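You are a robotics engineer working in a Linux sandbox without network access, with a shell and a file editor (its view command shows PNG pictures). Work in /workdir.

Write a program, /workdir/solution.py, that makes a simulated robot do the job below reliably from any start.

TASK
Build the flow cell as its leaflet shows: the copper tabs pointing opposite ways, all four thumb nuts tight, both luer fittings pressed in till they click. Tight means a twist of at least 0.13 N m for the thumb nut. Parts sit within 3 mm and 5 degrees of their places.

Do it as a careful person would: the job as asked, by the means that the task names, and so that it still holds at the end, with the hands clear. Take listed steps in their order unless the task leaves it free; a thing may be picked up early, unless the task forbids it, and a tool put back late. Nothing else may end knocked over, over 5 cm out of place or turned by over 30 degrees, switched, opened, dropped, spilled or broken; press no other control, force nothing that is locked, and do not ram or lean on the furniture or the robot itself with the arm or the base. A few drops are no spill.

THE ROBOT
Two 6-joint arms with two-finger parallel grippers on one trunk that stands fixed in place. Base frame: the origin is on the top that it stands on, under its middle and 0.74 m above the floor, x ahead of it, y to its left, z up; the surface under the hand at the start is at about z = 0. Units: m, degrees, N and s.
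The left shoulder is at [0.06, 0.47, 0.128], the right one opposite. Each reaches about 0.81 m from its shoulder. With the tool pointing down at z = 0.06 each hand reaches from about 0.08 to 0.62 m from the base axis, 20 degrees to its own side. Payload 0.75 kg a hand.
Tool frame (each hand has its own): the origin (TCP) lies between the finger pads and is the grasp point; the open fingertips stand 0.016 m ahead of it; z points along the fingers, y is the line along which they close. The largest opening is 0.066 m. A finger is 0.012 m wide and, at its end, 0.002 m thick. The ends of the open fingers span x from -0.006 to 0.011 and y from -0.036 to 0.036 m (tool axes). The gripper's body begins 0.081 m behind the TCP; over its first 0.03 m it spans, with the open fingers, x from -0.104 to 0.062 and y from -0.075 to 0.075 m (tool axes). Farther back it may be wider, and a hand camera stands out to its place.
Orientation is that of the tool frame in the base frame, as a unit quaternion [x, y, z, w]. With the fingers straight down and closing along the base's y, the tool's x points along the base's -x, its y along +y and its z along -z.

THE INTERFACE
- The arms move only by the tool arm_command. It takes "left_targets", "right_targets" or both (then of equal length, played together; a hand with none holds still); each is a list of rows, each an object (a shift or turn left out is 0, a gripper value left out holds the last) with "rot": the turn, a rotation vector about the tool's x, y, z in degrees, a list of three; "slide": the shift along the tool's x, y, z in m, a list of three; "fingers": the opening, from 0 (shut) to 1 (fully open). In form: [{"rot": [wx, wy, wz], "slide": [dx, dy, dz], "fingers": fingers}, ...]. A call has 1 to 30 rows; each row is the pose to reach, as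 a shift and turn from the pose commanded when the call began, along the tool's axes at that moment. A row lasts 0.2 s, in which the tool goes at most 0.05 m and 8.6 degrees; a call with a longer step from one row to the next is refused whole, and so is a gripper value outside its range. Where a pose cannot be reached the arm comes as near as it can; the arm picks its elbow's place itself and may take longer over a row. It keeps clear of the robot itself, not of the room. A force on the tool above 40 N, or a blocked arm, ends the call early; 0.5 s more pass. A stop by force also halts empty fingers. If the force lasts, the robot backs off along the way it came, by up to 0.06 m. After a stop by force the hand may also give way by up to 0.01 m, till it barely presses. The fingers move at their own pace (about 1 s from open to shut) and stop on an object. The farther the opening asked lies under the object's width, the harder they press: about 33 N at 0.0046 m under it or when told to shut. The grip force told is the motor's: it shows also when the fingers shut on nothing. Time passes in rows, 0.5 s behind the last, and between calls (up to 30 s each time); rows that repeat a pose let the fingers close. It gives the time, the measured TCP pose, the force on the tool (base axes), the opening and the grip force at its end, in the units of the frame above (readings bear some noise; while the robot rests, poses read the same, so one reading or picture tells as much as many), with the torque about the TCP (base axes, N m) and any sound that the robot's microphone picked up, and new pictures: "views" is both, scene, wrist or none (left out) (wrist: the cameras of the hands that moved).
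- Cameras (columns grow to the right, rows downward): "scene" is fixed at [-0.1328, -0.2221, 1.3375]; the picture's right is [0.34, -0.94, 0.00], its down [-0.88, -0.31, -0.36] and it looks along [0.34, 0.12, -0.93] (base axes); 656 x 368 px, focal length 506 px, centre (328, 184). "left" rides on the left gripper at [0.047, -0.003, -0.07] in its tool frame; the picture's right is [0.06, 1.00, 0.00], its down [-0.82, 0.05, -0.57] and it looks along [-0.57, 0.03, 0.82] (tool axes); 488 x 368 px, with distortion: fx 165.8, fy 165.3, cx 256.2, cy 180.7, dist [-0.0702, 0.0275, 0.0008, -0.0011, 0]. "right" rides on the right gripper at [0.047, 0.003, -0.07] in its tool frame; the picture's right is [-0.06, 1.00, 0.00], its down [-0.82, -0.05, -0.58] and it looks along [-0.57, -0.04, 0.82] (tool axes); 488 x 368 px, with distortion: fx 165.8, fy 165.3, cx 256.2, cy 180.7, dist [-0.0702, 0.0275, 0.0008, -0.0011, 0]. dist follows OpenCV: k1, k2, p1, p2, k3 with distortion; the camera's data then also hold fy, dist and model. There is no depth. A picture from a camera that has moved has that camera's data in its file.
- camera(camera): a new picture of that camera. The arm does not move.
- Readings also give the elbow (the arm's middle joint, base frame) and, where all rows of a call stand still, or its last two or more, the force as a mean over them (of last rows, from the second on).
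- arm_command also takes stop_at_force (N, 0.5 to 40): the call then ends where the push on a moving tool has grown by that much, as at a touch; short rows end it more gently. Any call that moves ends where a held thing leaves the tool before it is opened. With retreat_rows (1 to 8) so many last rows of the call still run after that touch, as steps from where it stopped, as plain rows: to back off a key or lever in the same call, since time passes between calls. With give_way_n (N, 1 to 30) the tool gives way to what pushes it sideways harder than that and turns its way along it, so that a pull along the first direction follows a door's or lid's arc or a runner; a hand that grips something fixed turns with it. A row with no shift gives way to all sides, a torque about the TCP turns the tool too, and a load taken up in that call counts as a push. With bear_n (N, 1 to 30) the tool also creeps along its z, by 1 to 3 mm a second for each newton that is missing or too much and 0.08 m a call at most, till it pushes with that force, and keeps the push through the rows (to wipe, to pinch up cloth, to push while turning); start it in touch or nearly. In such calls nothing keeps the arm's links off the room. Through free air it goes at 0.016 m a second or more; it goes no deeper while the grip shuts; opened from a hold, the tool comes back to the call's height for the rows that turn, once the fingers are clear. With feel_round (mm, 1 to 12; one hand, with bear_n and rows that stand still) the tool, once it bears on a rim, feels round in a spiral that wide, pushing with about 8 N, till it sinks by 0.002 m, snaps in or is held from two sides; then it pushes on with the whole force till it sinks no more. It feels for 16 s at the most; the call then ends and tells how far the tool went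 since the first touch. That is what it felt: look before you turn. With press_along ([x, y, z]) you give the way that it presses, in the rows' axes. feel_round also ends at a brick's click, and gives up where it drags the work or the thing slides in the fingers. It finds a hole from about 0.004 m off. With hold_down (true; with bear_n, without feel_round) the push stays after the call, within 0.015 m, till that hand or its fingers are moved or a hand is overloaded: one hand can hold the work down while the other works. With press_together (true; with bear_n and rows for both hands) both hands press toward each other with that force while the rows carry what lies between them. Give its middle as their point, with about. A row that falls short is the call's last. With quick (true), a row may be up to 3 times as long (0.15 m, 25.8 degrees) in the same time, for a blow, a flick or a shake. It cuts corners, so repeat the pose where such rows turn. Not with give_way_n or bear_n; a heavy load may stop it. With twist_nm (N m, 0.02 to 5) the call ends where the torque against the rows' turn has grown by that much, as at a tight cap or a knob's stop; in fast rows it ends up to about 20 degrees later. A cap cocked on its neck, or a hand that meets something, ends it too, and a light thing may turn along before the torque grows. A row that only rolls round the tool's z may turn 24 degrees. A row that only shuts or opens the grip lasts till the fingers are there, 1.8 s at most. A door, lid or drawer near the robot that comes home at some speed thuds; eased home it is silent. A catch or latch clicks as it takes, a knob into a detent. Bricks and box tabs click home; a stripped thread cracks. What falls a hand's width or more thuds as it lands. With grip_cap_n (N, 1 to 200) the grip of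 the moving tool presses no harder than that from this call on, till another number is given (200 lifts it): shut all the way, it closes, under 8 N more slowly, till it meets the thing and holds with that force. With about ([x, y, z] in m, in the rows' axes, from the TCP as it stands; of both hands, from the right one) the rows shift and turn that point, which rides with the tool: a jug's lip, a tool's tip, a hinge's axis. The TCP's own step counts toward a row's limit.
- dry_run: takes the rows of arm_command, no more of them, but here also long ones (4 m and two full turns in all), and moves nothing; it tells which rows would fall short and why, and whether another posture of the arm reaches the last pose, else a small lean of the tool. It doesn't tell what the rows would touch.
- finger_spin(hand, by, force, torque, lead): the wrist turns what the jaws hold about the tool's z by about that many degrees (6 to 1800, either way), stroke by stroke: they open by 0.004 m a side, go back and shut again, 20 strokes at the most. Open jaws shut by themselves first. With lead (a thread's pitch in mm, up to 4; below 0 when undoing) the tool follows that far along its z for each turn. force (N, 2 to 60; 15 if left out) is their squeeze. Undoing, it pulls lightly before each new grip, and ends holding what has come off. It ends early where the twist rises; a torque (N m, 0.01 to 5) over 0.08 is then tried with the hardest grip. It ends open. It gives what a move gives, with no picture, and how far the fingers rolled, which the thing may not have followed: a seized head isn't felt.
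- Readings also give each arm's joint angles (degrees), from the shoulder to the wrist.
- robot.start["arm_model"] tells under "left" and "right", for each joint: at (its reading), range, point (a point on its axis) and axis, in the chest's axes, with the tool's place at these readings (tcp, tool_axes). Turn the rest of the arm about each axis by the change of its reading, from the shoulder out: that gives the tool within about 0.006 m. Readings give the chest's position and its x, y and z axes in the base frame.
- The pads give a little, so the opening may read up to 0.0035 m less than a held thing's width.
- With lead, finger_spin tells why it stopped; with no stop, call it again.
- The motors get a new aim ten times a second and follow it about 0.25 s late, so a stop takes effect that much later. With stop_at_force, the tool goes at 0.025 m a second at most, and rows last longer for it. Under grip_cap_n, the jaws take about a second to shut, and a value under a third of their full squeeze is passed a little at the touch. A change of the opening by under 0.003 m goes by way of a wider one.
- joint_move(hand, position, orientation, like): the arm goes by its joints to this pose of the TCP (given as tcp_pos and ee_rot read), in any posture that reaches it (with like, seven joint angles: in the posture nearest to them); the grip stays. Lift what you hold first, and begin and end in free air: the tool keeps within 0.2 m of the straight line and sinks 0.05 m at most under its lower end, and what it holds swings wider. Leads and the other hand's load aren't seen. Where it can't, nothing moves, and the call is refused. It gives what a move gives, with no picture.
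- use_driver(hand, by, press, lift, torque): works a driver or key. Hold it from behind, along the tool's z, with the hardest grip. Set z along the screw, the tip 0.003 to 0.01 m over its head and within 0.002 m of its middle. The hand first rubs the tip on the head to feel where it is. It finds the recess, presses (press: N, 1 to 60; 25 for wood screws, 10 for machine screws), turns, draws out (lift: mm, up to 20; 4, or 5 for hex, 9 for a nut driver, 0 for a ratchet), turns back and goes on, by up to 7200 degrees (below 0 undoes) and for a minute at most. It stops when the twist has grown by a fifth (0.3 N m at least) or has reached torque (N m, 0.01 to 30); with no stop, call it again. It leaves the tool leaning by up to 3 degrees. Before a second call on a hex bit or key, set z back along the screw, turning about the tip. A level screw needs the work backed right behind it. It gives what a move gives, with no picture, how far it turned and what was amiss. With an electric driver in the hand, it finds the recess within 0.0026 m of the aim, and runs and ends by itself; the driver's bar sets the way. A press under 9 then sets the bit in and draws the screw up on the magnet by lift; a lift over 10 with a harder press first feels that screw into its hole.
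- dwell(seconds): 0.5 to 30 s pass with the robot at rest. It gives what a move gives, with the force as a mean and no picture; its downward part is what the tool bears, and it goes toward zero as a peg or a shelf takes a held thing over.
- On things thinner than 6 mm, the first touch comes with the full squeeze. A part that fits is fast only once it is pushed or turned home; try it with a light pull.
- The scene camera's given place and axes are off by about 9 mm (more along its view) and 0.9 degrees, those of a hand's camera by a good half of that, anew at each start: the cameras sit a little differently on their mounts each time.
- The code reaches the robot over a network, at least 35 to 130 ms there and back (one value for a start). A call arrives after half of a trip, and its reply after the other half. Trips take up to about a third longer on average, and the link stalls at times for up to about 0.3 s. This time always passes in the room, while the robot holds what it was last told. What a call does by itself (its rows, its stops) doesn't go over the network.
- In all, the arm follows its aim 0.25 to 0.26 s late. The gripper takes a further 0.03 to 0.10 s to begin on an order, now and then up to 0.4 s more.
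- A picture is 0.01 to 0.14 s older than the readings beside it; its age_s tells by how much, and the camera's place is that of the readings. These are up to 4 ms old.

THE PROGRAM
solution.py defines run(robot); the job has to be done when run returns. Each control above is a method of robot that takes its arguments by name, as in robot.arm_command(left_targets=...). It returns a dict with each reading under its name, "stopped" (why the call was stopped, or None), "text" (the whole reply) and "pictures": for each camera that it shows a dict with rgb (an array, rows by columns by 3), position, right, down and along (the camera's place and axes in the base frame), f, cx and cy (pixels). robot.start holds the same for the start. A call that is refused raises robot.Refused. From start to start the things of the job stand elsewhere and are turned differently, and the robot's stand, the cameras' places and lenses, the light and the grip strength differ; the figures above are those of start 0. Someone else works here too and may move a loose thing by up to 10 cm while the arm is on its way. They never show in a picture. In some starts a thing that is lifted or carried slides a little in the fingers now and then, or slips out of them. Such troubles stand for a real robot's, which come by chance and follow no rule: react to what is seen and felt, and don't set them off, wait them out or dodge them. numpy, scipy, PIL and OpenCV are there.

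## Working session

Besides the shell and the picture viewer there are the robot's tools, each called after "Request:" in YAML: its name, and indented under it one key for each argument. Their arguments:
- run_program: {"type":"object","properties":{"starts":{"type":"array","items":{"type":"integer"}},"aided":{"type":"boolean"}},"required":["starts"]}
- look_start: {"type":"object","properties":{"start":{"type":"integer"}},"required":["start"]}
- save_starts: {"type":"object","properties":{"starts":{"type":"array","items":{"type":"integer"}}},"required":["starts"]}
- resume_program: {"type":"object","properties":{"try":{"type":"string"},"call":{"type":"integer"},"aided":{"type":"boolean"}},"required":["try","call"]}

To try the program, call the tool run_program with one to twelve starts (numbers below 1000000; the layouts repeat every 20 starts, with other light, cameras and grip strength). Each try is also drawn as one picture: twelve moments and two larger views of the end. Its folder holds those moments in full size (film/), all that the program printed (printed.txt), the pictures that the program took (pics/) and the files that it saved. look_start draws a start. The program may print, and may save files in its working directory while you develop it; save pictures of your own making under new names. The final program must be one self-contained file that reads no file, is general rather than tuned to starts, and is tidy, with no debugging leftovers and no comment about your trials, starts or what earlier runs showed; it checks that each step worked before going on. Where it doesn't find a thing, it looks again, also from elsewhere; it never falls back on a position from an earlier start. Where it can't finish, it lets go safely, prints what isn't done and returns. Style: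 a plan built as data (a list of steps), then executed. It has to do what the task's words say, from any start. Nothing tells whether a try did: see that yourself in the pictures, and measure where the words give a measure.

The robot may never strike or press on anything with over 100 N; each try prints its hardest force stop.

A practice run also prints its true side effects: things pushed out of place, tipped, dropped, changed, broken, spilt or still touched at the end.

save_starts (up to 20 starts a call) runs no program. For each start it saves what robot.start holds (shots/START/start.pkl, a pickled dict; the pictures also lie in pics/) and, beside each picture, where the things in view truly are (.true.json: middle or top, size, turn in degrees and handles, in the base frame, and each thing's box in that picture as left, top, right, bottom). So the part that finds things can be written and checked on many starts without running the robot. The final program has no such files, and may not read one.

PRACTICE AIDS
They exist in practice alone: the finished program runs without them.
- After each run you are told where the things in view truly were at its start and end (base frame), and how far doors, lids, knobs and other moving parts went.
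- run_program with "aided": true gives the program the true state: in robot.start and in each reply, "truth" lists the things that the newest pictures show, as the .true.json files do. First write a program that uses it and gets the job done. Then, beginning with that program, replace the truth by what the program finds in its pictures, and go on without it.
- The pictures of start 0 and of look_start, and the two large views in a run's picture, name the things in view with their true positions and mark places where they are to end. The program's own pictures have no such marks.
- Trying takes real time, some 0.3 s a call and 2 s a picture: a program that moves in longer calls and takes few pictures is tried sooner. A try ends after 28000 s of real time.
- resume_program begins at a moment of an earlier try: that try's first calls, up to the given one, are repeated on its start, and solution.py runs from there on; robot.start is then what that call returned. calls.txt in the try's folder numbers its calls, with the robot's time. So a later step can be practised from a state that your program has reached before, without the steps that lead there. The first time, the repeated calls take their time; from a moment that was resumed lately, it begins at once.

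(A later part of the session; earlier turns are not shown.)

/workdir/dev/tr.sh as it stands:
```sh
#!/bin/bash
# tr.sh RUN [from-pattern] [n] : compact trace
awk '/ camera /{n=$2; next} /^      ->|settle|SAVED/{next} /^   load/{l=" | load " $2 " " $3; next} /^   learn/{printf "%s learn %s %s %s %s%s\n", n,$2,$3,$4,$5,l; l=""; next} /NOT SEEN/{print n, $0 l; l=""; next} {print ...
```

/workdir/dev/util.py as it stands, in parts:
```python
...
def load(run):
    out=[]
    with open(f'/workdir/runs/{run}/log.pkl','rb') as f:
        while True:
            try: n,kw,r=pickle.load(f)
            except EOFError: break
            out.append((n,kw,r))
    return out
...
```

```bash
cd /workdir; grep -n "SAVED\|^STEP\|TROUBLE" runs/022_start1/trace.txt | cut -c1-130; dev/tr.sh 022_start1 | awk '/STEP screw_on 3/{p=1} p' | head -150
```

```text
1:STEP calibrate right attempt 0 call 0
5:SAVED 5 clock 4.5 real 5 cpu 2 {'arm_command': (3, 2), 'camera': (2, 2)}
6:STEP calibrate left attempt 0 call 5
10:SAVED 10 clock 10.9 real 13 cpu 3 {'arm_command': (6, 6), 'camera': (4, 4)}
11:STEP locate cell attempt 0 call 10
18:SAVED 14 clock 17.4 real 24 cpu 7 {'arm_command': (7, 8), 'camera': (7, 8)}
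19:STEP stack copper attempt 0 call 14
61:SAVED 36 clock 74.8 real 94 cpu 23 {'arm_command': (22, 41), 'camera': (14, 17)}
62:STEP stack graphite attempt 0 call 36
101:SAVED 58 clock 133.1 real 164 cpu 38 {'arm_command': (37, 78), 'camera': (21, 28)}
102:STEP stack gasket attempt 0 call 58
144:SAVED 81 clock 188.5 real 229 cpu 52 {'arm_command': (53, 116), 'camera': (28, 37)}
145:STEP stack frame attempt 0 call 81
187:SAVED 103 clock 243.7 real 291 cpu 68 {'arm_command': (68, 153), 'camera': (35, 45)}
188:STEP stack membrane attempt 0 call 103
230:SAVED 126 clock 299.7 real 353 cpu 81 {'arm_command': (84, 190), 'camera': (42, 54)}
231:STEP stack frame attempt 0 call 126
272:SAVED 147 clock 341.2 real 394 cpu 86 {'arm_command': (99, 221), 'camera': (48, 60)}
273:STEP inlay felt attempt 0 call 147
319:SAVED 171 clock 396.3 real 452 cpu 100 {'arm_command': (115, 256), 'camera': (56, 67)}
320:STEP stack gasket attempt 0 call 171
329:TROUBLE stack gasket the gasket doesn't show from near by
330:SAVED 177 clock 412.1 real 465 cpu 104 {'arm_command': (119, 263), 'camera': (58, 69)}
336:STEP stack gasket attempt 1 call 178
360:TROUBLE stack gasket the cell is out of sight
361:SAVED 193 clock 442.2 real 493 cpu 110 {'arm_command': (129, 279), 'camera': (64, 74)}
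379:STEP stack gasket attempt 2 call 199
422:SAVED 225 clock 513.6 real 549 cpu 115 {'arm_command': (154, 324), 'camera': (71, 80)}
423:STEP stack graphite attempt 0 call 225
463:SAVED 246 clock 556.4 real 589 cpu 119 {'arm_command': (169, 354), 'camera': (77, 85)}
464:STEP stack copper attempt 0 call 246
484:TROUBLE stack copper the base isn't where it was
485:SAVED 260 clock 586.1 real 612 cpu 123 {'arm_command': (179, 369), 'camera': (81, 89)}
502:STEP stack copper attempt 1 call 261
508:TROUBLE stack copper the base isn't where it was
509:SAVED 264 clock 588.6 real 615 cpu 123 {'arm_command': (180, 370), 'camera': (84, 91)}
528:STEP stack copper attempt 2 call 270
580:SAVED 300 clock 663.8 real 681 cpu 130 {'arm_command': (206, 420), 'camera': (94, 100)}
581:STEP stack end plate attempt 0 call 300
602:TROUBLE stack end plate the base isn't where it was
603:SAVED 314 clock 701.9 real 720 cpu 145 {'arm_command': (215, 440), 'camera': (99, 104)}
621:STEP stack end plate attempt 1 call 315
627:TROUBLE stack end plate the base isn't where it was
628:SAVED 318 clock 704.7 real 725 cpu 146 {'arm_command': (216, 441), 'camera': (102, 107)}
649:STEP stack end plate attempt 2 call 325
687:SAVED 347 clock 767.1 real 777 cpu 150 {'arm_command': (238, 483), 'camera': (109, 113)}
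688:STEP screw_on 0 attempt 0 call 347
762:SAVED 408 clock 905.5 real 1011 cpu 163 {'arm_command': (289, 695), 'camera': (119, 122)}
763:STEP screw_on 1 attempt 0 call 408
835:SAVED 468 clock 1037.4 real 1233 cpu 171 {'arm_command': (340, 900), 'camera': (128, 131)}
836:STEP screw_on 2 attempt 0 call 468
865:TROUBLE screw_on 2 the cell is out of sight
866:SAVED 483 clock 1069.5 real 1264 cpu 177 {'arm_command': (350, 920), 'camera': (133, 136)}
884:STEP screw_on 2 attempt 1 call 484
900:TROUBLE screw_on 2 the cell is out of sight
901:SAVED 490 clock 1079.3 real 1278 cpu 178 {'arm_command': (353, 930), 'camera': (137, 140)}
921:STEP screw_on 2 attempt 2 call 496
945:TROUBLE screw_on 2 the cell is out of sight
946:SAVED 510 clock 1122.6 real 1317 cpu 185 {'arm_command': (368, 958), 'camera': (142, 144)}
964:STEP screw_on 2 attempt 3 call 511
1023:SAVED 560 clock 1221.1 real 1512 cpu 186 {'arm_command': (410, 1143), 'camera': (150, 152)}
1024:STEP screw_on 3 attempt 0 call 560
1099:SAVED 621 clock 1357.9 real 1764 cpu 191 {'arm_command': (462, 1382), 'camera': (159, 160)}
1100:STEP tighten 0 attempt 0 call 621
1122:TROUBLE tighten 0 the fingers slipped on the nut before it was tight
1123:SAVED 645 clock 1403.3 real 1838 cpu 192 {'arm_command': (483, 1453), 'camera': (162, 163)}
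1141:STEP tighten 0 attempt 1 call 646
1161:TROUBLE tighten 0 the fingers slipped on the nut before it was tight
1162:SAVED 661 clock 1427.5 real 1868 cpu 193 {'arm_command': (495, 1479), 'camera': (166, 167)}
1179:STEP tighten 0 attempt 2 call 662
1200:TROUBLE tighten 0 the fingers slipped on the nut before it was tight
1201:SAVED 681 clock 1458.8 real 1910 cpu 193 {'arm_command': (511, 1516), 'camera': (170, 171)}
1219:STEP tighten 0 attempt 3 call 682
1239:TROUBLE tighten 0 the fingers slipped on the nut before it was tight
1240:SAVED 698 clock 1483.9 real 1940 cpu 194 {'arm_command': (524, 1543), 'camera': (174, 173)}
1257:STEP tighten 0 attempt 4 call 699
1277:TROUBLE tighten 0 the fingers slipped on the nut before it was tight
1278:SAVED 714 clock 1507.5 real 1965 cpu 194 {'arm_command': (536, 1565), 'camera': (178, 176)}
1295:STEP tighten 0 attempt 5 call 715
1315:TROUBLE tighten 0 the fingers slipped on the nut before it was tight
1316:SAVED 731 clock 1532.4 real 1995 cpu 195 {'arm_command': (549, 1591), 'camera': (182, 179)}
STEP screw_on 3 attempt 0 call 560
CHOICE nut right 0.43 tilt 10 [ 328.2 -151.2 0. -0. 0. ] call 560
 spot nut [ 328.2 -151.2 0. -0. 0. ] [(np.float32(0.85), array([ 324. , -175.9, -0. ]))]
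563 learn nut 0.96 56 innov
CHOICE nut right 0.46 tilt 10 [ 322.9 -176.2 -0.2 -0.1 0. ] call 563
565 learn nut 0.97 57 innov
 at grip [ 0.2 -1.6 -0.8 0.3 0.1 -0. ]
 width 0.0196 29.0
572 learn cell 0.98 64 innov | load 0.96 39
576 learn cell 0.94 50 innov | load 0.95 39
 miss [ 0.6 -0.3 1. -0.1 -0.4 -0.1] [0.2, 0.4, 1.9]
 dip 0 [0. 0.] [0. 0.]
579 learn cell 0.95 40 innov | load 0.98 39
 miss [-1. 0. -6.8 -0. 0.4 -0.1] [-0.1, 2.6, 3.1]
582 learn cell 0.97 62 innov
 CHECK nut 0.97 57 [-0.1 0.1 -1.3 -0. -1.8 -0. ]
 truth cell base [0.239, -0.126, 0.041] -89.0 0 [0.0, 0.082]
 truth thumb nut [0.217, -0.09, 0.077] -90.0 0 [0.069, 0.085]
 truth thumb nut [0.259, -0.09, 0.077] -142.0 0 [0.069, 0.085]
 truth thumb nut [0.219, -0.162, 0.082] -75.0 0 [0.074, 0.09]
 truth thumb nut [0.261, -0.162, 0.077] 172.0 0 [0.069, 0.085]
585 learn cell 0.98 66 innov
587 learn cell 0.93 64 innov
 straddle right 3 -135 [-1.2 -0.3 -0.6] 179.7
 width 0.0197 29.6
 stroke 0 134 T 0.06 w 0.0197 [-0.8 0.4 -0.8] [-35.8 21.5 90.5]
 width 0.0199 29.3
 stroke 1 134 T 0.14 w 0.0199 [ 0.4 -0.2 -0.5] [-36.7 21.1 89.2]
 width 0.0201 29.0
 stroke 2 134 T 0.08 w 0.0201 [ 0.4 -0.2 -0.4] [-36.7 21.2 88.6]
 width 0.0201 29.8
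 stroke 3 134 T 0.11 w 0.02 [ 0.6 -0.3 -0.4] [-36.7 21.1 88.1]
 width 0.0199 29.0
 stroke 4 134 T 0.09 w 0.0195 [ 0.1 -0. -0.3] [-36.3 21.2 87.7]
 width 0.0194 28.8
 stroke 5 134 T 0.08 w 0.0194 [ 0.8 -0. -0.1] [-36.6 21.1 87.7]
 width 0.0199 29.4
 stroke 6 134 T 0.12 w 0.0199 [ 1.1 -0.6 -0.4] [-37. 20.9 87.2]
 width 0.0195 28.9
 # 618 arm_command stopped in row 10 (right hand): the torque grew by the amount asked; the commanded pose is now the measured one
 stroke 7 67 T -0.22 w 0.0196 [0.5 0.2 0. ] [-36.4 21.2 87.3]
621 learn cell 0.96 46 innov
 CHECK nut 0.92 56 [ 0.6 -0. -5. -1.8 -2.3 -0. ]
 truth cell base [0.239, -0.126, 0.041] -89.0 0 [0.0, 0.082]
 truth thumb nut [0.217, -0.091, 0.077] -90.0 0 [0.069, 0.085]
 truth thumb nut [0.259, -0.09, 0.077] -142.0 0 [0.069, 0.085]
 truth thumb nut [0.219, -0.163, 0.077] 10.0 0 [0.069, 0.085]
 truth thumb nut [0.26, -0.162, 0.077] 172.0 0 [0.069, 0.085]
STEP tighten 0 attempt 0 call 621
624 learn cell 0.98 78 innov
628 learn cell 0.98 77 innov
 straddle right 0 -136 [ 0.2 -0.3 1.1] 179.6
 width 0.0193 29.1
 tighten 0 [3.8 8.9 6.9 3.8] [ 9.5 2.6 4.5 5. 10.7 12.1 18. 13.1] 0.0016617978329269707 0.0193
645 learn cell 1.0 48 innov
 CHECK nut 0.99 56 [ 0.4 0. -5.3 -1. -1. -0. ]
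 truth cell base [0.239, -0.126, 0.041] -89.0 0 [0.0, 0.082]
 truth thumb nut [0.217, -0.091, 0.077] -140.0 0 [0.069, 0.085]
 truth thumb nut [0.259, -0.09, 0.077] -142.0 0 [0.069, 0.085]
 truth thumb nut [0.218, -0.163, 0.077] 10.0 0 [0.069, 0.085]
 truth thumb nut [0.26, -0.162, 0.077] 172.0 0 [0.069, 0.085]
TROUBLE tighten 0 the fingers slipped on the nut before it was tight
 truth cell base [0.239, -0.126, 0.041] -89.0 0 [0.0, 0.082]
 truth copper collector [0.239, -0.116, 0.058] 92.0 0 [0.057, 0.059]
 truth graphite electrode [0.239, -0.126, 0.028] 91.0 0 [0.026, 0.031]
 truth gasket [0.239, -0.126, 0.032] -88.0 0 [0.031, 0.033]
 truth flow frame [0.238, -0.125, 0.046] -89.0 0 [0.042, 0.05]
 truth membrane plate [0.238, -0.126, 0.042] -89.0 0 [0.041, 0.042]
 truth flow frame [0.239, -0.126, 0.037] -89.0 0 [0.033, 0.041]
 truth gasket [0.239, -0.126, 0.051] 91.0 0 [0.05, 0.052]
 truth graphite electrode [0.239, -0.126, 0.055] -89.0 0 [0.052, 0.057]
 truth copper collector [0.239, -0.136, 0.025] -88.0 0 [0.024, 0.026]
 truth end plate [0.239, -0.126, 0.064] 92.0 0 [0.059, 0.069]
 truth carbon felt block [0.238, -0.126, 0.046] -89.0 0 [0.042, 0.05]
 truth thumb nut [0.217, -0.091, 0.077] -140.0 0 [0.069, 0.085]
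 truth thumb nut [0.259, -0.09, 0.077] -142.0 0 [0.069, 0.085]
 truth thumb nut [0.218, -0.163, 0.077] 10.0 0 [0.069, 0.085]
 truth thumb nut [0.26, -0.162, 0.077] 172.0 0 [0.069, 0.085]
STEP tighten 0 attempt 1 call 646
648 learn cell 0.98 78 innov
650 learn cell 0.98 77 innov
 straddle right 0 -136 [ 0.6 -0.8 0. ] 179.8
 width 0.0191 28.6
 tighten 0 [ 9. 2.8 13.1 6.1] [8.3 4.7] 0.002153742763569441 0.0195
661 learn cell 0.96 54 innov
 CHECK nut 0.97 56 [-0.6 -0.3 -6.3 -1.4 -1.7 -0. ]
 truth cell base [0.239, -0.126, 0.041] -89.0 0 [0.0, 0.082]
 truth thumb nut [0.217, -0.091, 0.077] -145.0 0 [0.069, 0.085]
 truth thumb nut [0.259, -0.09, 0.077] -142.0 0 [0.069, 0.085]
 truth thumb nut [0.218, -0.163, 0.077] 10.0 0 [0.069, 0.085]
 truth thumb nut [0.26, -0.162, 0.077] 172.0 0 [0.069, 0.085]
TROUBLE tighten 0 the fingers slipped on the nut before it was tight
 truth cell base [0.239, -0.126, 0.041] -89.0 0 [0.0, 0.082]
 truth copper collector [0.239, -0.116, 0.058] 92.0 0 [0.057, 0.059]
 truth graphite electrode [0.239, -0.126, 0.028] 91.0 0 [0.026, 0.031]
 truth gasket [0.239, -0.126, 0.032] -88.0 0 [0.031, 0.033]
 truth flow frame [0.238, -0.126, 0.046] -89.0 0 [0.042, 0.05]
 truth membrane plate [0.238, -0.126, 0.042] -89.0 0 [0.041, 0.042]
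 truth flow frame [0.239, -0.126, 0.037] -89.0 0 [0.033, 0.041]
 truth gasket [0.239, -0.126, 0.051] 91.0 0 [0.05, 0.052]
 truth graphite electrode [0.239, -0.126, 0.055] -89.0 0 [0.052, 0.057]
 truth copper collector [0.239, -0.136, 0.025] -88.0 0 [0.024, 0.026]
 truth end plate [0.239, -0.126, 0.064] 92.0 0 [0.059, 0.069]
 truth thumb nut [0.217, -0.091, 0.077] -145.0 0 [0.069, 0.085]
 truth thumb nut [0.259, -0.09, 0.077] -142.0 0 [0.069, 0.085]
 truth thumb nut [0.218, -0.163, 0.077] 10.0 0 [0.069, 0.085]
 truth thumb nut [0.26, -0.162, 0.077] 172.0 0 [0.069, 0.085]
STEP tighten 0 attempt 2 call 662
664 learn cell 0.99 78 innov
667 learn cell 0.98 77 innov
 straddle right 0 -136 [-0.3 1.5 2.2] 179.7
 width 0.0196 29.0
 tighten 0 [8.2 3.9 5.8 4.9] [14.6 7.4 9.8 5.8 18.5] 0.0015059107894656585 0.0195
681 learn cell 0.97 38 innov
 CHECK nut 0.99 56 [-0.5 0.4 -5.7 0.4 -0.2 0. ]
 truth cell base [0.239, -0.126, 0.041] -89.0 0 [0.0, 0.082]
 truth thumb nut [0.217, -0.091, 0.077] -148.0 0 [0.069, 0.085]
 truth thumb nut [0.259, -0.09, 0.077] -142.0 0 [0.069, 0.085]
 truth thumb nut [0.218, -0.163, 0.077] 10.0 0 [0.069, 0.085]
 truth thumb nut [0.26, -0.162, 0.077] 172.0 0 [0.069, 0.085]
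TROUBLE tighten 0 the fingers slipped on the nut before it was tight
 truth cell base [0.239, -0.126, 0.041] -89.0 0 [0.0, 0.082]
 truth copper collector [0.239, -0.116, 0.058] 92.0 0 [0.057, 0.059]
 truth graphite electrode [0.239, -0.126, 0.028] 91.0 0 [0.026, 0.031]
 truth gasket [0.239, -0.126, 0.032] -88.0 0 [0.031, 0.033]
 truth flow frame [0.238, -0.126, 0.046] -89.0 0 [0.042, 0.05]
 truth membrane plate [0.238, -0.126, 0.042] -89.0 0 [0.041, 0.042]
 truth flow frame [0.239, -0.126, 0.037] -89.0 0 [0.033, 0.041]
 truth gasket [0.239, -0.126, 0.051] 91.0 0 [0.05, 0.052]
 truth graphite electrode [0.239, -0.126, 0.055] -89.0 0 [0.052, 0.057]
 truth copper collector [0.239, -0.136, 0.025] -88.0 0 [0.024, 0.026]
 truth end plate [0.239, -0.126, 0.064] 92.0 0 [0.059, 0.069]
 truth carbon felt block [0.238, -0.126, 0.046] -89.0 0 [0.042, 0.05]
 truth thumb nut [0.217, -0.091, 0.077] -148.0 0 [0.069, 0.085]
 truth thumb nut [0.259, -0.09, 0.077] -142.0 0 [0.069, 0.085]
 truth thumb nut [0.218, -0.163, 0.077] 10.0 0 [0.069, 0.085]
 truth thumb nut [0.26, -0.162, 0.077] 172.0 0 [0.069, 0.085]
STEP tighten 0 attempt 3 call 682
684 learn cell 0.98 80 innov
686 learn cell 0.97 77 innov
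 straddle right 0 -136 [-0.1 0.6 0.4] 179.5
 width 0.0189 28.8
 tighten 0 [4.9 7.2 8.8 4.8] [ 7.7 19. 11.7] 0.002437440968086089 0.0194
698 learn cell 0.96 46 innov
 CHECK nut 0.98 56 [-0.3 -0.2 -5.6 -0.9 -1.4 0. ]
 truth cell base [0.239, -0.126, 0.041] -89.0 0 [0.0, 0.082]
 truth thumb nut [0.217, -0.091, 0.077] -150.0 0 [0.069, 0.085]
 truth thumb nut [0.259, -0.09, 0.077] -142.0 0 [0.069, 0.085]
 truth thumb nut [0.218, -0.163, 0.077] 10.0 0 [0.069, 0.085]
 truth thumb nut [0.26, -0.162, 0.077] 172.0 0 [0.069, 0.085]
```

```bash
cd /workdir; cat runs/022_start1/printed.txt | tail -30; ls runs/022_start1/*.txt runs/022_start1/*.json 2>/dev/null; dev/tr.sh 022_start1 | grep -v truth | awk '/STEP tighten 0 attempt 3/{p=1} p' | head -50; dev/tr.sh 022_start1 | grep "stroke\|#" | cut -c1-150
```

```text
stack gasket: the gasket doesn't show from near by
stack gasket: the cell is out of sight
stack copper: the base isn't where it was
stack copper: the base isn't where it was
stack end plate: the base isn't where it was
stack end plate: the base isn't where it was
screw_on 2: the cell is out of sight
screw_on 2: the cell is out of sight
screw_on 2: the cell is out of sight
tighten 0: the fingers slipped on the nut before it was tight
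tighten 0: the fingers slipped on the nut before it was tight
tighten 0: the fingers slipped on the nut before it was tight
tighten 0: the fingers slipped on the nut before it was tight
tighten 0: the fingers slipped on the nut before it was tight
tighten 0: the fingers slipped on the nut before it was tight
Not done: tighten 0, tighten 1, tighten 2, tighten 3, press_in 0, press_in 1
runs/022_start1/calls.txt
runs/022_start1/printed.txt
runs/022_start1/trace.txt
STEP tighten 0 attempt 3 call 682
684 learn cell 0.98 80 innov
686 learn cell 0.97 77 innov
 straddle right 0 -136 [-0.1 0.6 0.4] 179.5
 width 0.0189 28.8
 tighten 0 [4.9 7.2 8.8 4.8] [ 7.7 19. 11.7] 0.002437440968086089 0.0194
698 learn cell 0.96 46 innov
 CHECK nut 0.98 56 [-0.3 -0.2 -5.6 -0.9 -1.4 0. ]
TROUBLE tighten 0 the fingers slipped on the nut before it was tight
STEP tighten 0 attempt 4 call 699
701 learn cell 0.99 80 innov
703 learn cell 0.98 77 innov
 straddle right 0 -136 [-0.7 -0.8 -0.3] 179.9
 width 0.0194 28.7
 tighten 0 [4.8 4.9 3. 5. ] [15. 19.9] 0.0017087921869854707 0.0191
714 learn cell 0.93 53 innov
 CHECK nut 0.97 56 [-0.8 -0.4 -6. -1.1 -0.6 -0. ]
TROUBLE tighten 0 the fingers slipped on the nut before it was tight
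STEP tighten 0 attempt 5 call 715
717 learn cell 0.99 79 innov
719 learn cell 0.96 77 innov
 straddle right 0 -136 [ 0.6 0.2 -1. ] 179.7
 width 0.0195 28.9
 tighten 0 [7.1 3.1 8.9 6.8] [ 8.9 9.8 14.7] 0.0021252563448570906 0.0193
731 learn cell 0.95 49 innov
 CHECK nut 0.98 56 [-0.3 -0.4 -5.9 -2. -1.2 0. ]
TROUBLE tighten 0 the fingers slipped on the nut before it was tight
 # 256 arm_command stopped in row 4 (left hand): the force on the tool passed its limit at 48 N (the readings are from after the stop); the commanded 
 stroke 0 135 T 0.11 w 0.0194 [ 0.4 0.1 -0.8] [35.1 20.8 90.8]
 stroke 1 134 T 0.09 w 0.0195 [ 2.2 -1. -0.3] [33.5 20.4 88.9]
 stroke 2 134 T 0.14 w 0.0193 [ 0.2 -0.1 -0.5] [35.1 20.9 88.1]
 stroke 3 133 T 0.1 w 0.0194 [ 1.6 -0.5 -0.1] [34.2 20.5 87.1]
 stroke 4 134 T 0.06 w 0.0197 [ 0.2 -0.1 -0.4] [34.8 20.8 86.7]
 stroke 5 135 T 0.06 w 0.0196 [ 1.9 -1.2 -0.6] [33.4 20.7 86.1]
 stroke 6 134 T 0.12 w 0.0195 [ 0.8 -0.3 -0.4] [34.4 20.9 86. ]
 # 405 arm_command stopped in row 9 (right hand): the torque grew by the amount asked; the commanded pose is now the measured one
 stroke 7 53 T -0.25 w 0.0193 [ 2.1 0.8 -0.2] [35.2 20.2 85.7]
 stroke 0 135 T 0.06 w 0.0195 [-1.1 0.8 -0.2] [-35.6 -20.6 90.2]
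 stroke 1 134 T 0.06 w 0.0195 [-0.8 0.4 -0.7] [-35.9 -20.6 89. ]
 stroke 2 134 T 0.03 w 0.0195 [-0.5 0.3 -0.5] [-36.1 -20.6 88.2]
 stroke 3 134 T 0.08 w 0.0191 [ 0.3 -0.1 -0.5] [-36.8 -20.7 86.7]
 stroke 4 134 T 0.1 w 0.0195 [ 1.1 -1. -0.6] [-37.8 -20.7 86.3]
 stroke 5 134 T 0.09 w 0.0195 [ 0.4 -0.3 -0.4] [-37. -20.7 86.3]
 stroke 6 134 T 0.09 w 0.0193 [ 0.3 -0.3 -0.3] [-37.2 -20.7 86.4]
 # 465 arm_command stopped in row 9 (right hand): the torque grew by the amount asked; the commanded pose is now the measured one
 stroke 7 50 T -0.15 w 0.0197 [ 0.4 0. -0.2] [-36.9 -20.4 86.1]
 stroke 0 134 T 0.08 w 0.0196 [-0.4 0.1 -0.6] [ 35. -20.9 90.6]
 stroke 1 134 T 0.12 w 0.0194 [ 0.5 -0.1 -0.4] [ 34.6 -21.2 88.5]
 stroke 2 134 T 0.09 w 0.0198 [ 0.6 -0.3 -0.3] [ 34.4 -21.2 87.6]
 stroke 3 134 T 0.07 w 0.0194 [ 0.6 -0.4 -0.2] [ 34.2 -21.1 87.4]
 stroke 4 134 T 0.11 w 0.0196 [-0.5 0.3 -0.3] [ 35. -21. 86.9]
 stroke 5 134 T 0.09 w 0.0196 [ 0.4 -0.2 -0.3] [ 34.4 -21.2 86.5]
 stroke 6 134 T 0.05 w 0.0194 [-0.5 0.3 -0.2] [ 35.2 -20.9 86.3]
 # 557 arm_command stopped in row 11 (right hand): the torque grew by the amount asked; the commanded pose is now the measured one
 stroke 7 98 T -0.27 w 0.0195 [ 1.6 -0.4 -0.1] [ 34.2 -21.7 86.2]
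 stroke 0 134 T 0.06 w 0.0197 [-0.8 0.4 -0.8] [-35.8 21.5 90.5]
 stroke 1 134 T 0.14 w 0.0199 [ 0.4 -0.2 -0.5] [-36.7 21.1 89.2]
 stroke 2 134 T 0.08 w 0.0201 [ 0.4 -0.2 -0.4] [-36.7 21.2 88.6]
 stroke 3 134 T 0.11 w 0.02 [ 0.6 -0.3 -0.4] [-36.7 21.1 88.1]
 stroke 4 134 T 0.09 w 0.0195 [ 0.1 -0. -0.3] [-36.3 21.2 87.7]
 stroke 5 134 T 0.08 w 0.0194 [ 0.8 -0. -0.1] [-36.6 21.1 87.7]
 stroke 6 134 T 0.12 w 0.0199 [ 1.1 -0.6 -0.4] [-37. 20.9 87.2]
 # 618 arm_command stopped in row 10 (right hand): the torque grew by the amount asked; the commanded pose is now the measured one
 stroke 7 67 T -0.22 w 0.0196 [0.5 0.2 0. ] [-36.4 21.2 87.3]
```

```bash
cd /workdir; cat > dev/q1.py <<'E'
from util import *
run=sys.argv[1]; a,b=map(int,sys.argv[2].split('-')); side=sys.argv[3] if len(sys.argv)>3 else 'right'
np.set_printoptions(precision=2,suppress=True,linewidth=200)
for n,kw,r in load(run):
    if a<=r['n']<=b and n!='camera':
        print(r['n'],n,len(kw.get(side+'_targets',[])),np.array(r[side+'_tcp_pos'])*1e3,r[side+'_joint angles'],'F',r[side+'_wrist_force'],'T',r[side+'_torque'],'w',r[side+'_grip_width'],r[side+'_grip_force'],r.get('stopped'),r.get('heard'))
E
cd dev; python3 q1.py 022_start1 628-731 | cut -c1-210
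```

```text
629 arm_command 5 [214.7 -88.   93.6] [67.4, 14.0, 0.0, 97.8, 1.3, 67.2, -135.7] F [-0.7, 1.5, 2.2] T [-0.04, 0.07, -0.04] w 0.0325 0.1 None None
630 arm_command 6 [214.9 -88.8  91. ] [67.3, 14.3, 0.0, 97.8, 1.2, 67.4, -128.2] F [-0.4, -0.8, 0.4] T [-0.05, 0.06, 0.04] w 0.0325 0.1 None None
631 arm_command 6 [214.8 -89.8  91. ] [67.3, 14.3, 0.0, 97.8, 1.2, 67.6, -120.2] F [-0.4, -3.3, 0.2] T [-0.04, 0.06, 0.09] w 0.0325 0.0 None None
632 arm_command 6 [214.9 -89.3  90.9] [67.3, 14.4, 0.0, 97.8, 1.3, 67.5, -112.6] F [-0.6, -1.7, 0.9] T [-0.08, -0.02, 0.07] w 0.0325 0.0 None None
633 arm_command 6 [215.3 -89.8  90.7] [67.3, 14.4, 0.0, 97.8, 1.2, 67.5, -104.3] F [0.1, 0.6, 1.4] T [-0.05, 0.08, 0.04] w 0.0325 0.0 None None
634 arm_command 1 [215.6 -88.4  90.7] [67.3, 14.4, 0.0, 97.8, 1.1, 67.2, -104.0] F [0.5, 2.8, 0.5] T [0.1, 0.06, 0.07] w 0.0193 29.1 None None
635 arm_command 6 [215.8 -88.6  90.7] [67.2, 14.4, 0.0, 97.8, 1.2, 67.2, -96.7] F [0.7, 1.6, 0.3] T [0.13, -0.09, 0.15] w 0.0193 29.6 None None
636 arm_command 6 [215.8 -88.9  90.7] [67.2, 14.4, 0.0, 97.8, 1.2, 67.3, -88.5] F [-0.1, -1.8, -0.8] T [0.29, -0.03, 0.08] w 0.0193 29.3 None None
637 arm_command 6 [215.6 -89.2  90.8] [67.2, 14.4, 0.0, 97.8, 1.1, 67.4, -80.2] F [1.7, 1.1, -0.2] T [0.24, 0.03, 0.1] w 0.0193 29.1 None None
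638 arm_command 6 [215.3 -89.3  90.8] [67.3, 14.4, 0.0, 97.8, 1.1, 67.5, -72.1] F [1.2, 0.8, 0.7] T [-0.01, 0.11, 0.11] w 0.0192 29.6 None None
639 arm_command 6 [215.1 -89.3  90.8] [67.3, 14.4, 0.0, 97.8, 1.2, 67.5, -64.6] F [-0.7, -1.7, 0.3] T [0.19, -0.21, 0.16] w 0.0192 28.5 None None
640 arm_command 6 [215.  -89.4  90.7] [67.3, 14.4, 0.0, 97.8, 1.2, 67.5, -56.7] F [0.8, 2.5, 3.4] T [-0.12, -0.1, 0.18] w 0.0193 29.0 None None
641 arm_command 6 [214.8 -89.5  90.7] [67.3, 14.4, 0.0, 97.8, 1.2, 67.5, -48.5] F [1.1, 1.3, 1.2] T [0.02, 0.12, 0.24] w 0.0193 28.6 None None
642 arm_command 6 [214.7 -89.8  90.7] [67.3, 14.4, 0.0, 97.9, 1.1, 67.6, -40.8] F [0.6, 2.7, 2.9] T [-0.11, -0.15, 0.19] w 0.0193 29.0 None None
643 arm_command 1 [214.5 -89.8  90.7] [67.3, 14.4, 0.0, 97.9, 1.3, 67.6, -40.4] F [0.4, 2.1, 0.6] T [0.05, 0.01, 0.09] w 0.0323 0.0 None None
644 arm_command 5 [214.3 -89.8 135.9] [67.3, 11.7, 0.0, 92.6, 1.3, 75.7, -40.3] F [0.1, 0.5, -3.4] T [0.07, -0.05, -0.08] w 0.0323 0.0 None None
647 arm_command 17 [213.8 -86.4 138.6] [67.6, 11.5, 0.0, 92.3, 1.1, 75.1, -135.5] F [-0.6, 1.4, -1.8] T [-0.06, -0.03, -0.06] w 0.0323 0.1 None None
649 arm_command 11 [215.1 -87.9 112.9] [67.3, 12.9, 0.0, 95.4, 1.3, 71.0, -135.8] F [-0.7, -0.6, 1.5] T [-0.07, 0.01, 0.0] w 0.0323 0.0 None None
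651 arm_command 5 [215.2 -88.1  94.3] [67.2, 14.0, 0.0, 97.7, 1.4, 67.5, -135.8] F [0.6, 0.5, 1.8] T [-0.09, 0.01, 0.01] w 0.0323 0.1 None None
652 arm_command 6 [215.7 -88.6  93.4] [67.2, 14.0, 0.0, 97.8, 1.2, 67.3, -127.6] F [0.5, 0.3, 1.2] T [0.07, 0.02, 0.09] w 0.0323 0.1 None None
653 arm_command 6 [215.2 -89.6  93. ] [67.2, 14.1, 0.0, 97.8, 1.3, 67.6, -119.6] F [-0.1, 1.0, 1.8] T [-0.05, 0.05, 0.03] w 0.0323 0.0 None None
654 arm_command 6 [214.6 -89.7  92.4] [67.2, 14.1, 0.0, 97.8, 1.4, 67.6, -112.0] F [-0.9, -1.7, 0.3] T [-0.01, -0.08, 0.13] w 0.0323 0.1 None None
655 arm_command 6 [214.4 -90.8  91.8] [67.2, 14.2, 0.0, 97.8, 1.3, 67.9, -103.9] F [-1.1, -5.9, -0.3] T [0.06, 0.02, 0.06] w 0.0323 0.0 None None
656 arm_command 1 [214.8 -88.3  91.9] [67.3, 14.3, 0.0, 97.7, 1.3, 67.5, -103.6] F [-0.7, -0.9, 0.2] T [0.03, 0.05, 0.08] w 0.0191 28.6 None None
657 arm_command 6 [215.2 -88.5  91.9] [67.3, 14.3, 0.0, 97.7, 1.2, 67.5, -95.8] F [1.4, 1.3, 0.2] T [0.1, 0.02, 0.16] w 0.0195 28.6 None None
658 arm_command 6 [216.7 -89.3  91.8] [67.1, 14.3, 0.0, 97.7, 1.2, 67.6, -88.3] F [0.1, -1.6, 0.5] T [0.15, -0.14, 0.12] w 0.0195 29.3 None None
659 arm_command 1 [215.8 -90.1  91.7] [67.0, 14.3, 0.0, 97.7, 1.4, 67.9, -87.9] F [-0.8, -0.9, 0.3] T [0.06, 0.03, 0.04] w 0.0325 0.0 None None
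660 arm_command 4 [216.1 -89.6 134.2] [67.0, 12.1, 0.0, 92.3, 1.4, 75.7, -87.9] F [-0.2, 1.1, -4.2] T [0.02, -0.03, -0.05] w 0.0325 0.1 None None
663 arm_command 11 [211.  -87.4 136.1] [67.8, 11.6, 0.0, 92.8, 1.3, 75.1, -135.4] F [-0.5, -2.2, 0.7] T [-0.04, 0.1, 0.04] w 0.0325 0.1 None None
665 arm_command 11 [213.8 -87.7 115.4] [67.4, 12.6, 0.0, 95.4, 1.4, 71.1, -135.9] F [0.7, -0.3, 3.2] T [-0.07, 0.08, 0.06] w 0.0325 0.0 None None
666 arm_command 11 [213.6 -87.3 113.3] [67.2, 12.8, 0.0, 95.6, 2.0, 70.7, -136.3] F [0.7, -0.8, 1.9] T [-0.05, 0.07, 0.07] w 0.0325 0.0 None None
668 arm_command 5 [213.1 -87.3  92.5] [67.5, 14.4, 0.0, 97.4, 1.5, 67.8, -135.9] F [-1.0, -2.9, 1.1] T [0.06, -0.01, 0.03] w 0.0325 0.1 None None
669 arm_command 6 [213.2 -88.5  91.4] [67.5, 14.6, 0.0, 97.4, 1.4, 68.0, -127.6] F [-0.7, -2.7, 0.1] T [0.11, 0.0, 0.08] w 0.0325 0.0 None None
670 arm_command 6 [213.1 -87.1  91.3] [67.7, 14.6, 0.0, 97.4, 1.2, 67.7, -119.7] F [0.2, -0.2, 0.8] T [-0.02, 0.05, 0.04] w 0.0325 0.1 None None
671 arm_command 6 [212.3 -87.7  91.1] [67.7, 14.6, 0.0, 97.4, 1.3, 67.9, -111.7] F [0.0, 0.4, 0.3] T [-0.06, 0.05, 0.06] w 0.0325 0.1 None None
672 arm_command 6 [212.  -88.3  91.1] [67.7, 14.6, 0.0, 97.4, 1.3, 68.1, -103.7] F [-1.4, -2.0, 0.7] T [-0.04, 0.1, 0.05] w 0.0325 0.1 None None
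673 arm_command 1 [212.2 -87.8  91.1] [67.7, 14.6, 0.0, 97.4, 1.2, 68.0, -103.7] F [-1.0, -4.1, 0.0] T [0.27, 0.01, 0.02] w 0.0196 29.0 None None
674 arm_command 6 [212.2 -87.5  91. ] [67.7, 14.6, 0.0, 97.4, 1.2, 68.0, -96.1] F [-1.0, -3.6, 1.7] T [0.16, 0.0, 0.2] w 0.0197 29.0 None None
675 arm_command 6 [212.3 -87.3  91. ] [67.8, 14.6, 0.0, 97.4, 1.2, 67.9, -87.8] F [-0.1, -0.3, 2.4] T [0.07, 0.02, 0.13] w 0.0198 28.8 None None
676 arm_command 6 [211.8 -86.6  91. ] [67.8, 14.7, 0.0, 97.4, 1.5, 67.8, -80.2] F [-1.9, -4.1, 1.6] T [0.17, -0.13, 0.15] w 0.0197 29.1 None None
677 arm_command 6 [212.2 -86.6  91.2] [67.8, 14.7, 0.0, 97.3, 1.3, 67.8, -71.7] F [0.4, -1.3, -0.8] T [0.25, -0.05, 0.11] w 0.0196 29.4 None None
678 arm_command 6 [212.3 -86.3  91.2] [67.8, 14.7, 0.0, 97.3, 1.3, 67.7, -64.2] F [1.3, 2.3, 0.9] T [0.01, -0.14, 0.24] w 0.0195 29.0 None None
679 arm_command 1 [212.2 -87.6  91. ] [67.8, 14.7, 0.0, 97.3, 1.3, 68.1, -63.8] F [0.8, -0.4, 0.5] T [0.07, 0.01, 0.03] w 0.0325 0.0 None None
680 arm_command 4 [212.  -87.1 136.3] [67.7, 12.2, 0.0, 91.9, 1.3, 76.2, -63.7] F [0.0, 0.6, -3.1] T [0.07, -0.11, 0.04] w 0.0325 0.0 None None
683 arm_command 13 [213.8 -87.  136.2] [67.3, 11.9, 0.0, 92.3, 1.6, 75.4, -135.8] F [-3.2, -5.6, -1.3] T [0.04, 0.0, -0.08] w 0.0325 0.0 None None
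685 arm_command 11 [214.1 -87.  113.5] [67.5, 12.8, 0.0, 95.4, 1.2, 70.8, -135.7] F [0.0, 0.2, 2.6] T [-0.09, -0.01, -0.08] w 0.0325 0.0 None None
687 arm_command 5 [213.7 -87.5  94.3] [67.3, 14.3, 0.0, 97.3, 1.9, 68.1, -136.4] F [-0.6, 0.9, 1.8] T [-0.09, -0.06, -0.03] w 0.0325 0.1 None None
688 arm_command 6 [213.5 -88.   92.9] [67.3, 14.3, 0.0, 97.5, 1.8, 67.9, -128.6] F [1.0, 2.5, 1.6] T [0.01, 0.06, 0.05] w 0.0325 0.1 None None
689 arm_command 6 [213.8 -88.7  91.8] [67.2, 14.5, 0.0, 97.5, 1.8, 68.0, -120.7] F [-1.5, -2.5, 1.2] T [0.07, 0.0, 0.07] w 0.0325 0.0 None None
690 arm_command 6 [214.1 -88.8  91.6] [67.2, 14.5, 0.0, 97.5, 1.9, 68.0, -112.5] F [0.3, 1.6, 0.8] T [-0.04, 0.04, 0.09] w 0.0325 0.0 None None
691 arm_command 6 [214.5 -89.1  91.2] [67.1, 14.5, 0.0, 97.6, 1.7, 67.9, -104.4] F [0.8, 2.7, 1.5] T [-0.04, 0.11, 0.05] w 0.0325 0.1 None None
692 arm_command 1 [214.9 -88.4  91.4] [67.2, 14.5, 0.0, 97.6, 1.7, 67.6, -104.3] F [1.1, 2.9, 1.6] T [0.1, 0.06, -0.03] w 0.0189 28.8 None None
693 arm_command 6 [215.  -88.4  91.4] [67.1, 14.5, 0.0, 97.6, 1.7, 67.6, -96.8] F [2.2, 2.6, 0.4] T [0.08, 0.07, 0.14] w 0.0196 28.8 None None
694 arm_command 6 [215.5 -88.8  91.2] [67.0, 14.5, 0.0, 97.6, 1.6, 67.7, -89.1] F [0.6, -0.6, 0.8] T [0.09, -0.17, 0.25] w 0.0198 28.7 None None
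695 arm_command 6 [216.8 -89.9  91.2] [66.8, 14.5, 0.0, 97.6, 1.7, 67.8, -81.1] F [1.2, -1.6, 1.6] T [0.02, -0.07, 0.18] w 0.0194 28.7 None None
696 arm_command 1 [216.3 -89.4  91.2] [66.8, 14.5, 0.0, 97.6, 1.9, 67.8, -80.8] F [0.7, 1.7, 1.5] T [-0.05, -0.03, 0.09] w 0.0325 0.0 None None
697 arm_command 4 [215.3 -90.2 133.4] [66.8, 12.1, 0.0, 92.6, 2.0, 75.6, -80.8] F [0.2, 0.4, -3.4] T [0.02, -0.06, 0.05] w 0.0325 0.1 None None
700 arm_command 13 [214.5 -84.8 137.8] [67.4, 11.8, 0.0, 92.2, 1.6, 74.9, -135.6] F [-1.6, -3.4, -0.5] T [0.1, 0.05, 0.06] w 0.0325 0.0 None None
702 arm_command 11 [213.7 -87.2 112.7] [67.2, 12.9, 0.0, 95.5, 1.9, 70.8, -136.1] F [-1.5, -1.4, 2.0] T [-0.02, 0.02, -0.01] w 0.0325 0.0 None None
704 arm_command 5 [214.9 -86.9  95. ] [67.3, 14.2, 0.0, 97.2, 1.4, 67.9, -135.8] F [0.0, 0.2, 2.6] T [-0.05, 0.07, 0.0] w 0.0325 0.0 None None
705 arm_command 6 [214.8 -87.2  94.2] [67.4, 14.2, 0.0, 97.3, 1.3, 67.8, -127.8] F [0.9, -1.1, 2.2] T [-0.07, 0.04, 0.05] w 0.0325 0.2 None None
706 arm_command 6 [213.9 -87.   93.9] [67.6, 14.3, 0.0, 97.4, 1.2, 67.7, -119.6] F [1.1, -0.8, 3.4] T [0.0, 0.04, 0.05] w 0.0325 0.1 None None
707 arm_command 6 [213.5 -86.9  93.6] [67.6, 14.3, 0.0, 97.4, 1.3, 67.6, -111.7] F [-0.3, -0.4, 1.1] T [0.06, 0.05, 0.03] w 0.0325 0.0 None None
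708 arm_command 6 [213.8 -87.1  93.3] [67.6, 14.3, 0.0, 97.4, 1.1, 67.6, -103.6] F [1.4, 0.9, 1.2] T [0.0, 0.02, 0.05] w 0.0325 0.0 None None
709 arm_command 1 [213.6 -87.9  93. ] [67.6, 14.3, 0.0, 97.5, 1.1, 67.9, -103.6] F [0.3, 0.0, 1.7] T [0.03, 0.01, 0.02] w 0.0194 28.7 None None
710 arm_command 6 [214.1 -88.   93. ] [67.5, 14.3, 0.0, 97.5, 1.1, 67.9, -96.4] F [0.0, -2.5, 1.0] T [0.17, -0.13, 0.19] w 0.0194 28.7 None None
711 arm_command 6 [215.1 -88.7  92.9] [67.4, 14.3, 0.0, 97.4, 0.9, 67.9, -88.0] F [0.7, -1.8, 2.3] T [0.11, -0.14, 0.24] w 0.0191 29.3 None None
712 arm_command 1 [214.4 -87.3  92.9] [67.5, 14.3, 0.0, 97.4, 1.2, 67.6, -87.6] F [2.1, 2.1, 1.3] T [-0.06, -0.02, 0.14] w 0.0323 0.1 None None
713 arm_command 4 [214.8 -87.6 135.4] [67.4, 12.1, 0.0, 92.1, 1.1, 75.5, -87.6] F [-0.2, 0.1, -4.4] T [0.03, -0.07, 0.01] w 0.0323 0.1 None None
716 arm_command 11 [213.9 -88.3 134.1] [67.4, 11.7, 0.0, 92.9, 1.3, 74.8, -135.6] F [-0.9, -1.3, 0.9] T [0.06, -0.02, -0.02] w 0.0323 0.1 None None
718 arm_command 11 [214.9 -87.2 112. ] [67.3, 13.1, 0.0, 95.4, 1.4, 70.8, -135.9] F [0.7, 2.0, 1.5] T [-0.05, 0.05, 0.04] w 0.0323 0.1 None None
720 arm_command 5 [214.2 -88.4  95.6] [67.3, 13.8, 0.0, 97.7, 1.4, 67.6, -135.9] F [-0.5, 1.4, 2.6] T [-0.08, 0.04, 0.01] w 0.0323 0.1 None None
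721 arm_command 6 [213.9 -89.9  93.8] [67.3, 14.0, 0.0, 97.8, 1.3, 67.9, -127.8] F [-1.4, -1.7, 0.8] T [0.07, 0.01, 0.07] w 0.0323 0.0 None None
722 arm_command 6 [214.2 -90.8  93.2] [67.3, 14.0, 0.0, 97.8, 1.2, 68.1, -119.5] F [0.2, -1.8, 0.9] T [0.09, 0.06, 0.03] w 0.0323 0.0 None None
723 arm_command 6 [214.6 -90.5  93.1] [67.2, 14.1, 0.0, 97.8, 1.3, 68.0, -111.9] F [-0.3, -0.4, -0.1] T [-0.02, 0.04, 0.09] w 0.0323 0.0 None None
724 arm_command 6 [215.4 -90.5  93.1] [67.2, 14.1, 0.0, 97.8, 1.1, 67.8, -103.9] F [0.8, -0.4, 0.9] T [-0.05, 0.07, 0.07] w 0.0323 0.0 None None
725 arm_command 1 [215.6 -88.6  93.1] [67.3, 14.1, 0.0, 97.8, 1.1, 67.3, -103.6] F [2.6, 3.3, 1.3] T [-0.05, 0.04, 0.02] w 0.0195 28.9 None None
726 arm_command 6 [215.4 -88.7  93.1] [67.2, 14.1, 0.0, 97.8, 1.3, 67.4, -96.0] F [0.9, -0.2, -0.3] T [0.23, -0.05, 0.15] w 0.0193 29.3 None None
727 arm_command 6 [215.9 -89.1  93.1] [67.2, 14.1, 0.0, 97.8, 1.1, 67.5, -87.8] F [0.2, 1.0, 0.4] T [0.12, -0.06, 0.16] w 0.0194 29.5 None None
728 arm_command 6 [216.7 -90.4  93. ] [67.1, 14.1, 0.0, 97.8, 1.1, 67.6, -80.3] F [1.3, 1.8, 2.4] T [0.05, -0.11, 0.21] w 0.0193 29.0 None None
729 arm_command 1 [216.6 -91.4  93. ] [67.1, 14.1, 0.0, 97.8, 1.1, 68.0, -79.4] F [0.4, -0.5, 0.6] T [0.1, 0.01, 0.05] w 0.0321 0.1 None None
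730 arm_command 4 [216.3 -93.2 135.9] [67.0, 11.3, 0.0, 93.1, 0.9, 75.5, -79.2] F [0.7, 0.2, -3.8] T [0.06, -0.07, -0.07] w 0.0321 0.0 None None
```

```bash
cd /workdir; ls runs; cat dev/e8.py dev/e9.py dev/e10.py dev/e11.py | cut -c1-260
```

```text
002_start1
003_start0
004_start0
005_start1
005_start2
005_start5
005_start8
006_start6
007_start3
007_start6
008_start0
009_start0
010_start0
010_start1
011_start1
011_start2
012_start1
013_start1
014_start1
015_start1
016_start1
017_start1
018_start1
019_start1
020_start1
021_start1
022_start1
022_start12
022_start19
022_start6

def run(robot):
    robot = Recorder(robot)
    b = self = restore(robot, "016_start1", 276); cell = b.cell; arm = b.arms[1]
    part = [p for p in b.loose if p.kind == "nut"][0]
    place = (*RODS[0], cell.top())
    cost, arm, grip, seat = self.choose(part, place, range(0, 360, 30))
    log("STEP", arm.side, cost, lean(grip), xyz(seat))
    self.take_turn(arm); self.pick(arm, part, grip); self.come_over(arm, seat)
    watch = lambda: arm.behold(arm.look(), cell)
    mouth = at_height(seat, ROD_TOP)
    self.align(arm, cell, raised(mouth, 5 * MM), watch, 0.7 * MM); near_truth(robot, cell.pose, "nut"); save(b)
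    idle = arm.push
    goal = cell.pose @ mouth @ inverse(arm.hold)
    arm.run_up(raised(goal, 1 * MM), 7 * MM); self.measure(arm, cell, mouth, watch); near_truth(robot, cell.pose, "nut")
    arm.sink(goal[2, 3] - 0.012, idle + 5); self.measure(arm, cell, mouth, watch); near_truth(robot, cell.pose, "nut"); save(b)
    arm.load = None
    for k in range(2):
        r = arm.call("finger_spin", hand=arm.side, by=720, lead=0.8, force=15, torque=0.16); log(r["text"])
        watch(); log("tool", show(inverse(cell.pose @ mouth) @ arm.pose)); near_truth(robot, cell.pose, "nut")
    save(b)

def run(robot):
    robot = Recorder(robot)
    b = self = restore(robot, "017_start1", 295); cell = b.cell; arm = b.arms[1]
    mouth = level((*RODS[0], ROD_TOP)); arm.load = None
    arm.take(robot.start)
    watch = lambda: arm.behold(arm.look(), cell)
    def roll(by, step=24, **kw):
        n = int(np.ceil(abs(by) / step)); a = arm.aim; j0 = arm.joints[5]
        done = arm.send([a @ level((0, 0, 0), by * (i + 1) / n) for i in range(n)], **kw)
        r = arm.reply
        log("roll", by, "went", round(np.degrees(arm.joints[5] - j0), 1), "j", round(np.degrees(arm.joints[5])), "lag", round(show(inverse(arm.read) @ arm.aim)[5], 1), "T", np.array(r["right_torque"]) * 100, "F", r["right_wrist_force"], "w", r["right_grip_widt
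        return done
    def rep():
        watch(); log("tool", (inverse(cell.pose @ mouth) @ arm.pose)[:3, 3] * 1000); near_truth(robot, cell.pose, "nut")
    arm.fingers(0.028); arm.send([raised(arm.aim, 0.003)] * 2); rep()
    sense = np.sign(arm.chain.axes[5] @ arm.chain.tool[:3, 2]); log("sense", sense, np.degrees(arm.chain.limits[5]))
    roll(sense * (-sense * 135 - np.degrees(arm.joints[5]))); rep()
    for k in range(11):
        arm.fingers(0, grip_cap_n=15)
        for part in range(3):
            if not roll(90, 23, twist_nm=0.2): break
        else:
            arm.fingers(0.028); rep(); arm.aim0 = arm.aim
            roll(-270); arm.send([raised(arm.aim, -0.0006)]); continue
        rep(); save(b); break
    for k in range(10):
        roll(4, 2); 
    rep(); save(b)

def run(robot):
    robot = Recorder(robot)
    b = self = restore(robot, "017_start1", 295); cell = b.cell; arm = b.arms[1]; robot.base = 356
    mouth = level((*RODS[0], ROD_TOP)); arm.load = None
    arm.take(robot.start); arm.aim = arm.aim_for(arm.joints, 0)
    watch = lambda: arm.behold(arm.look(), cell)
    def roll(by, step=24, **kw):
        n = int(np.ceil(abs(by) / step)); a = arm.aim; j0 = arm.joints[5]
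        done = arm.send([a @ level((0, 0, 0), by * (i + 1) / n) for i in range(n)], **kw)
        r = arm.reply
        log("roll", by, "went", round(np.degrees(arm.joints[5] - j0), 1), "j", round(np.degrees(arm.joints[5])), "lag", round(show(inverse(arm.read) @ arm.aim)[5], 1), "T", round(-np.dot(r["right_torque"], arm.read[:3, 2]) * 100), "F", r["right_wrist_force"], 
        return done
    def rep():
        robot.camera(camera="right")
        log("     ", [(t["name"][:4], t["centre"], t["yaw"]) for t in things(robot.truth) if t["name"] in ("cell base", "thumb nut") and t["centre"][2] > 0.03])
    arm.fingers(0, grip_cap_n=200); rep()
    for k in range(3): roll(36, 12)
    rep()
    for k in range(20):
        roll(6, 2)
        if k % 2: rep()
    save(b)

def run(robot):
    robot = Recorder(robot)
    b = self = restore(robot, "016_start1", 276); cell = b.cell; arm = b.arms[1]
    part = Part("luer", level((0.484, -0.066, 0))); b.loose.append(part)
    place = (*PORTS[0], cell.top())
    cost, arm, grip, seat = self.choose(part, place, (0, 180))
    log("STEP", arm.side, cost, lean(grip), xyz(seat))
    self.take_turn(arm)
    self.pick(arm, part, grip); self.come_over(arm, seat)
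    window = Part("end plate", cell.pose @ cell.plates()[-1].pose)
    arm.expect(spread_of((1, 1, 0.5), (0.3, 0.3, 1)))
    watch = lambda: self.watch_plate(arm, window)
    mouth = inverse(cell.plates()[-1].pose) @ seat
    arm.glide(window.pose @ raised(mouth, 0.015) @ inverse(arm.hold)); watch(); save(b)
    self.insert(arm, window, mouth, watch, 5 * MM, 2.5 * MM, 12); near_truth(robot, cell.pose, "luer"); save(b)
    for k in range(8):
        arm.send([raised(arm.aim, -0.001), raised(arm.aim, -0.002), raised(arm.aim, -0.002)])
        self.measure(arm, window, mouth, watch); near_truth(robot, cell.pose, "luer")
        if arm.push > 28: break
    save(b)
```

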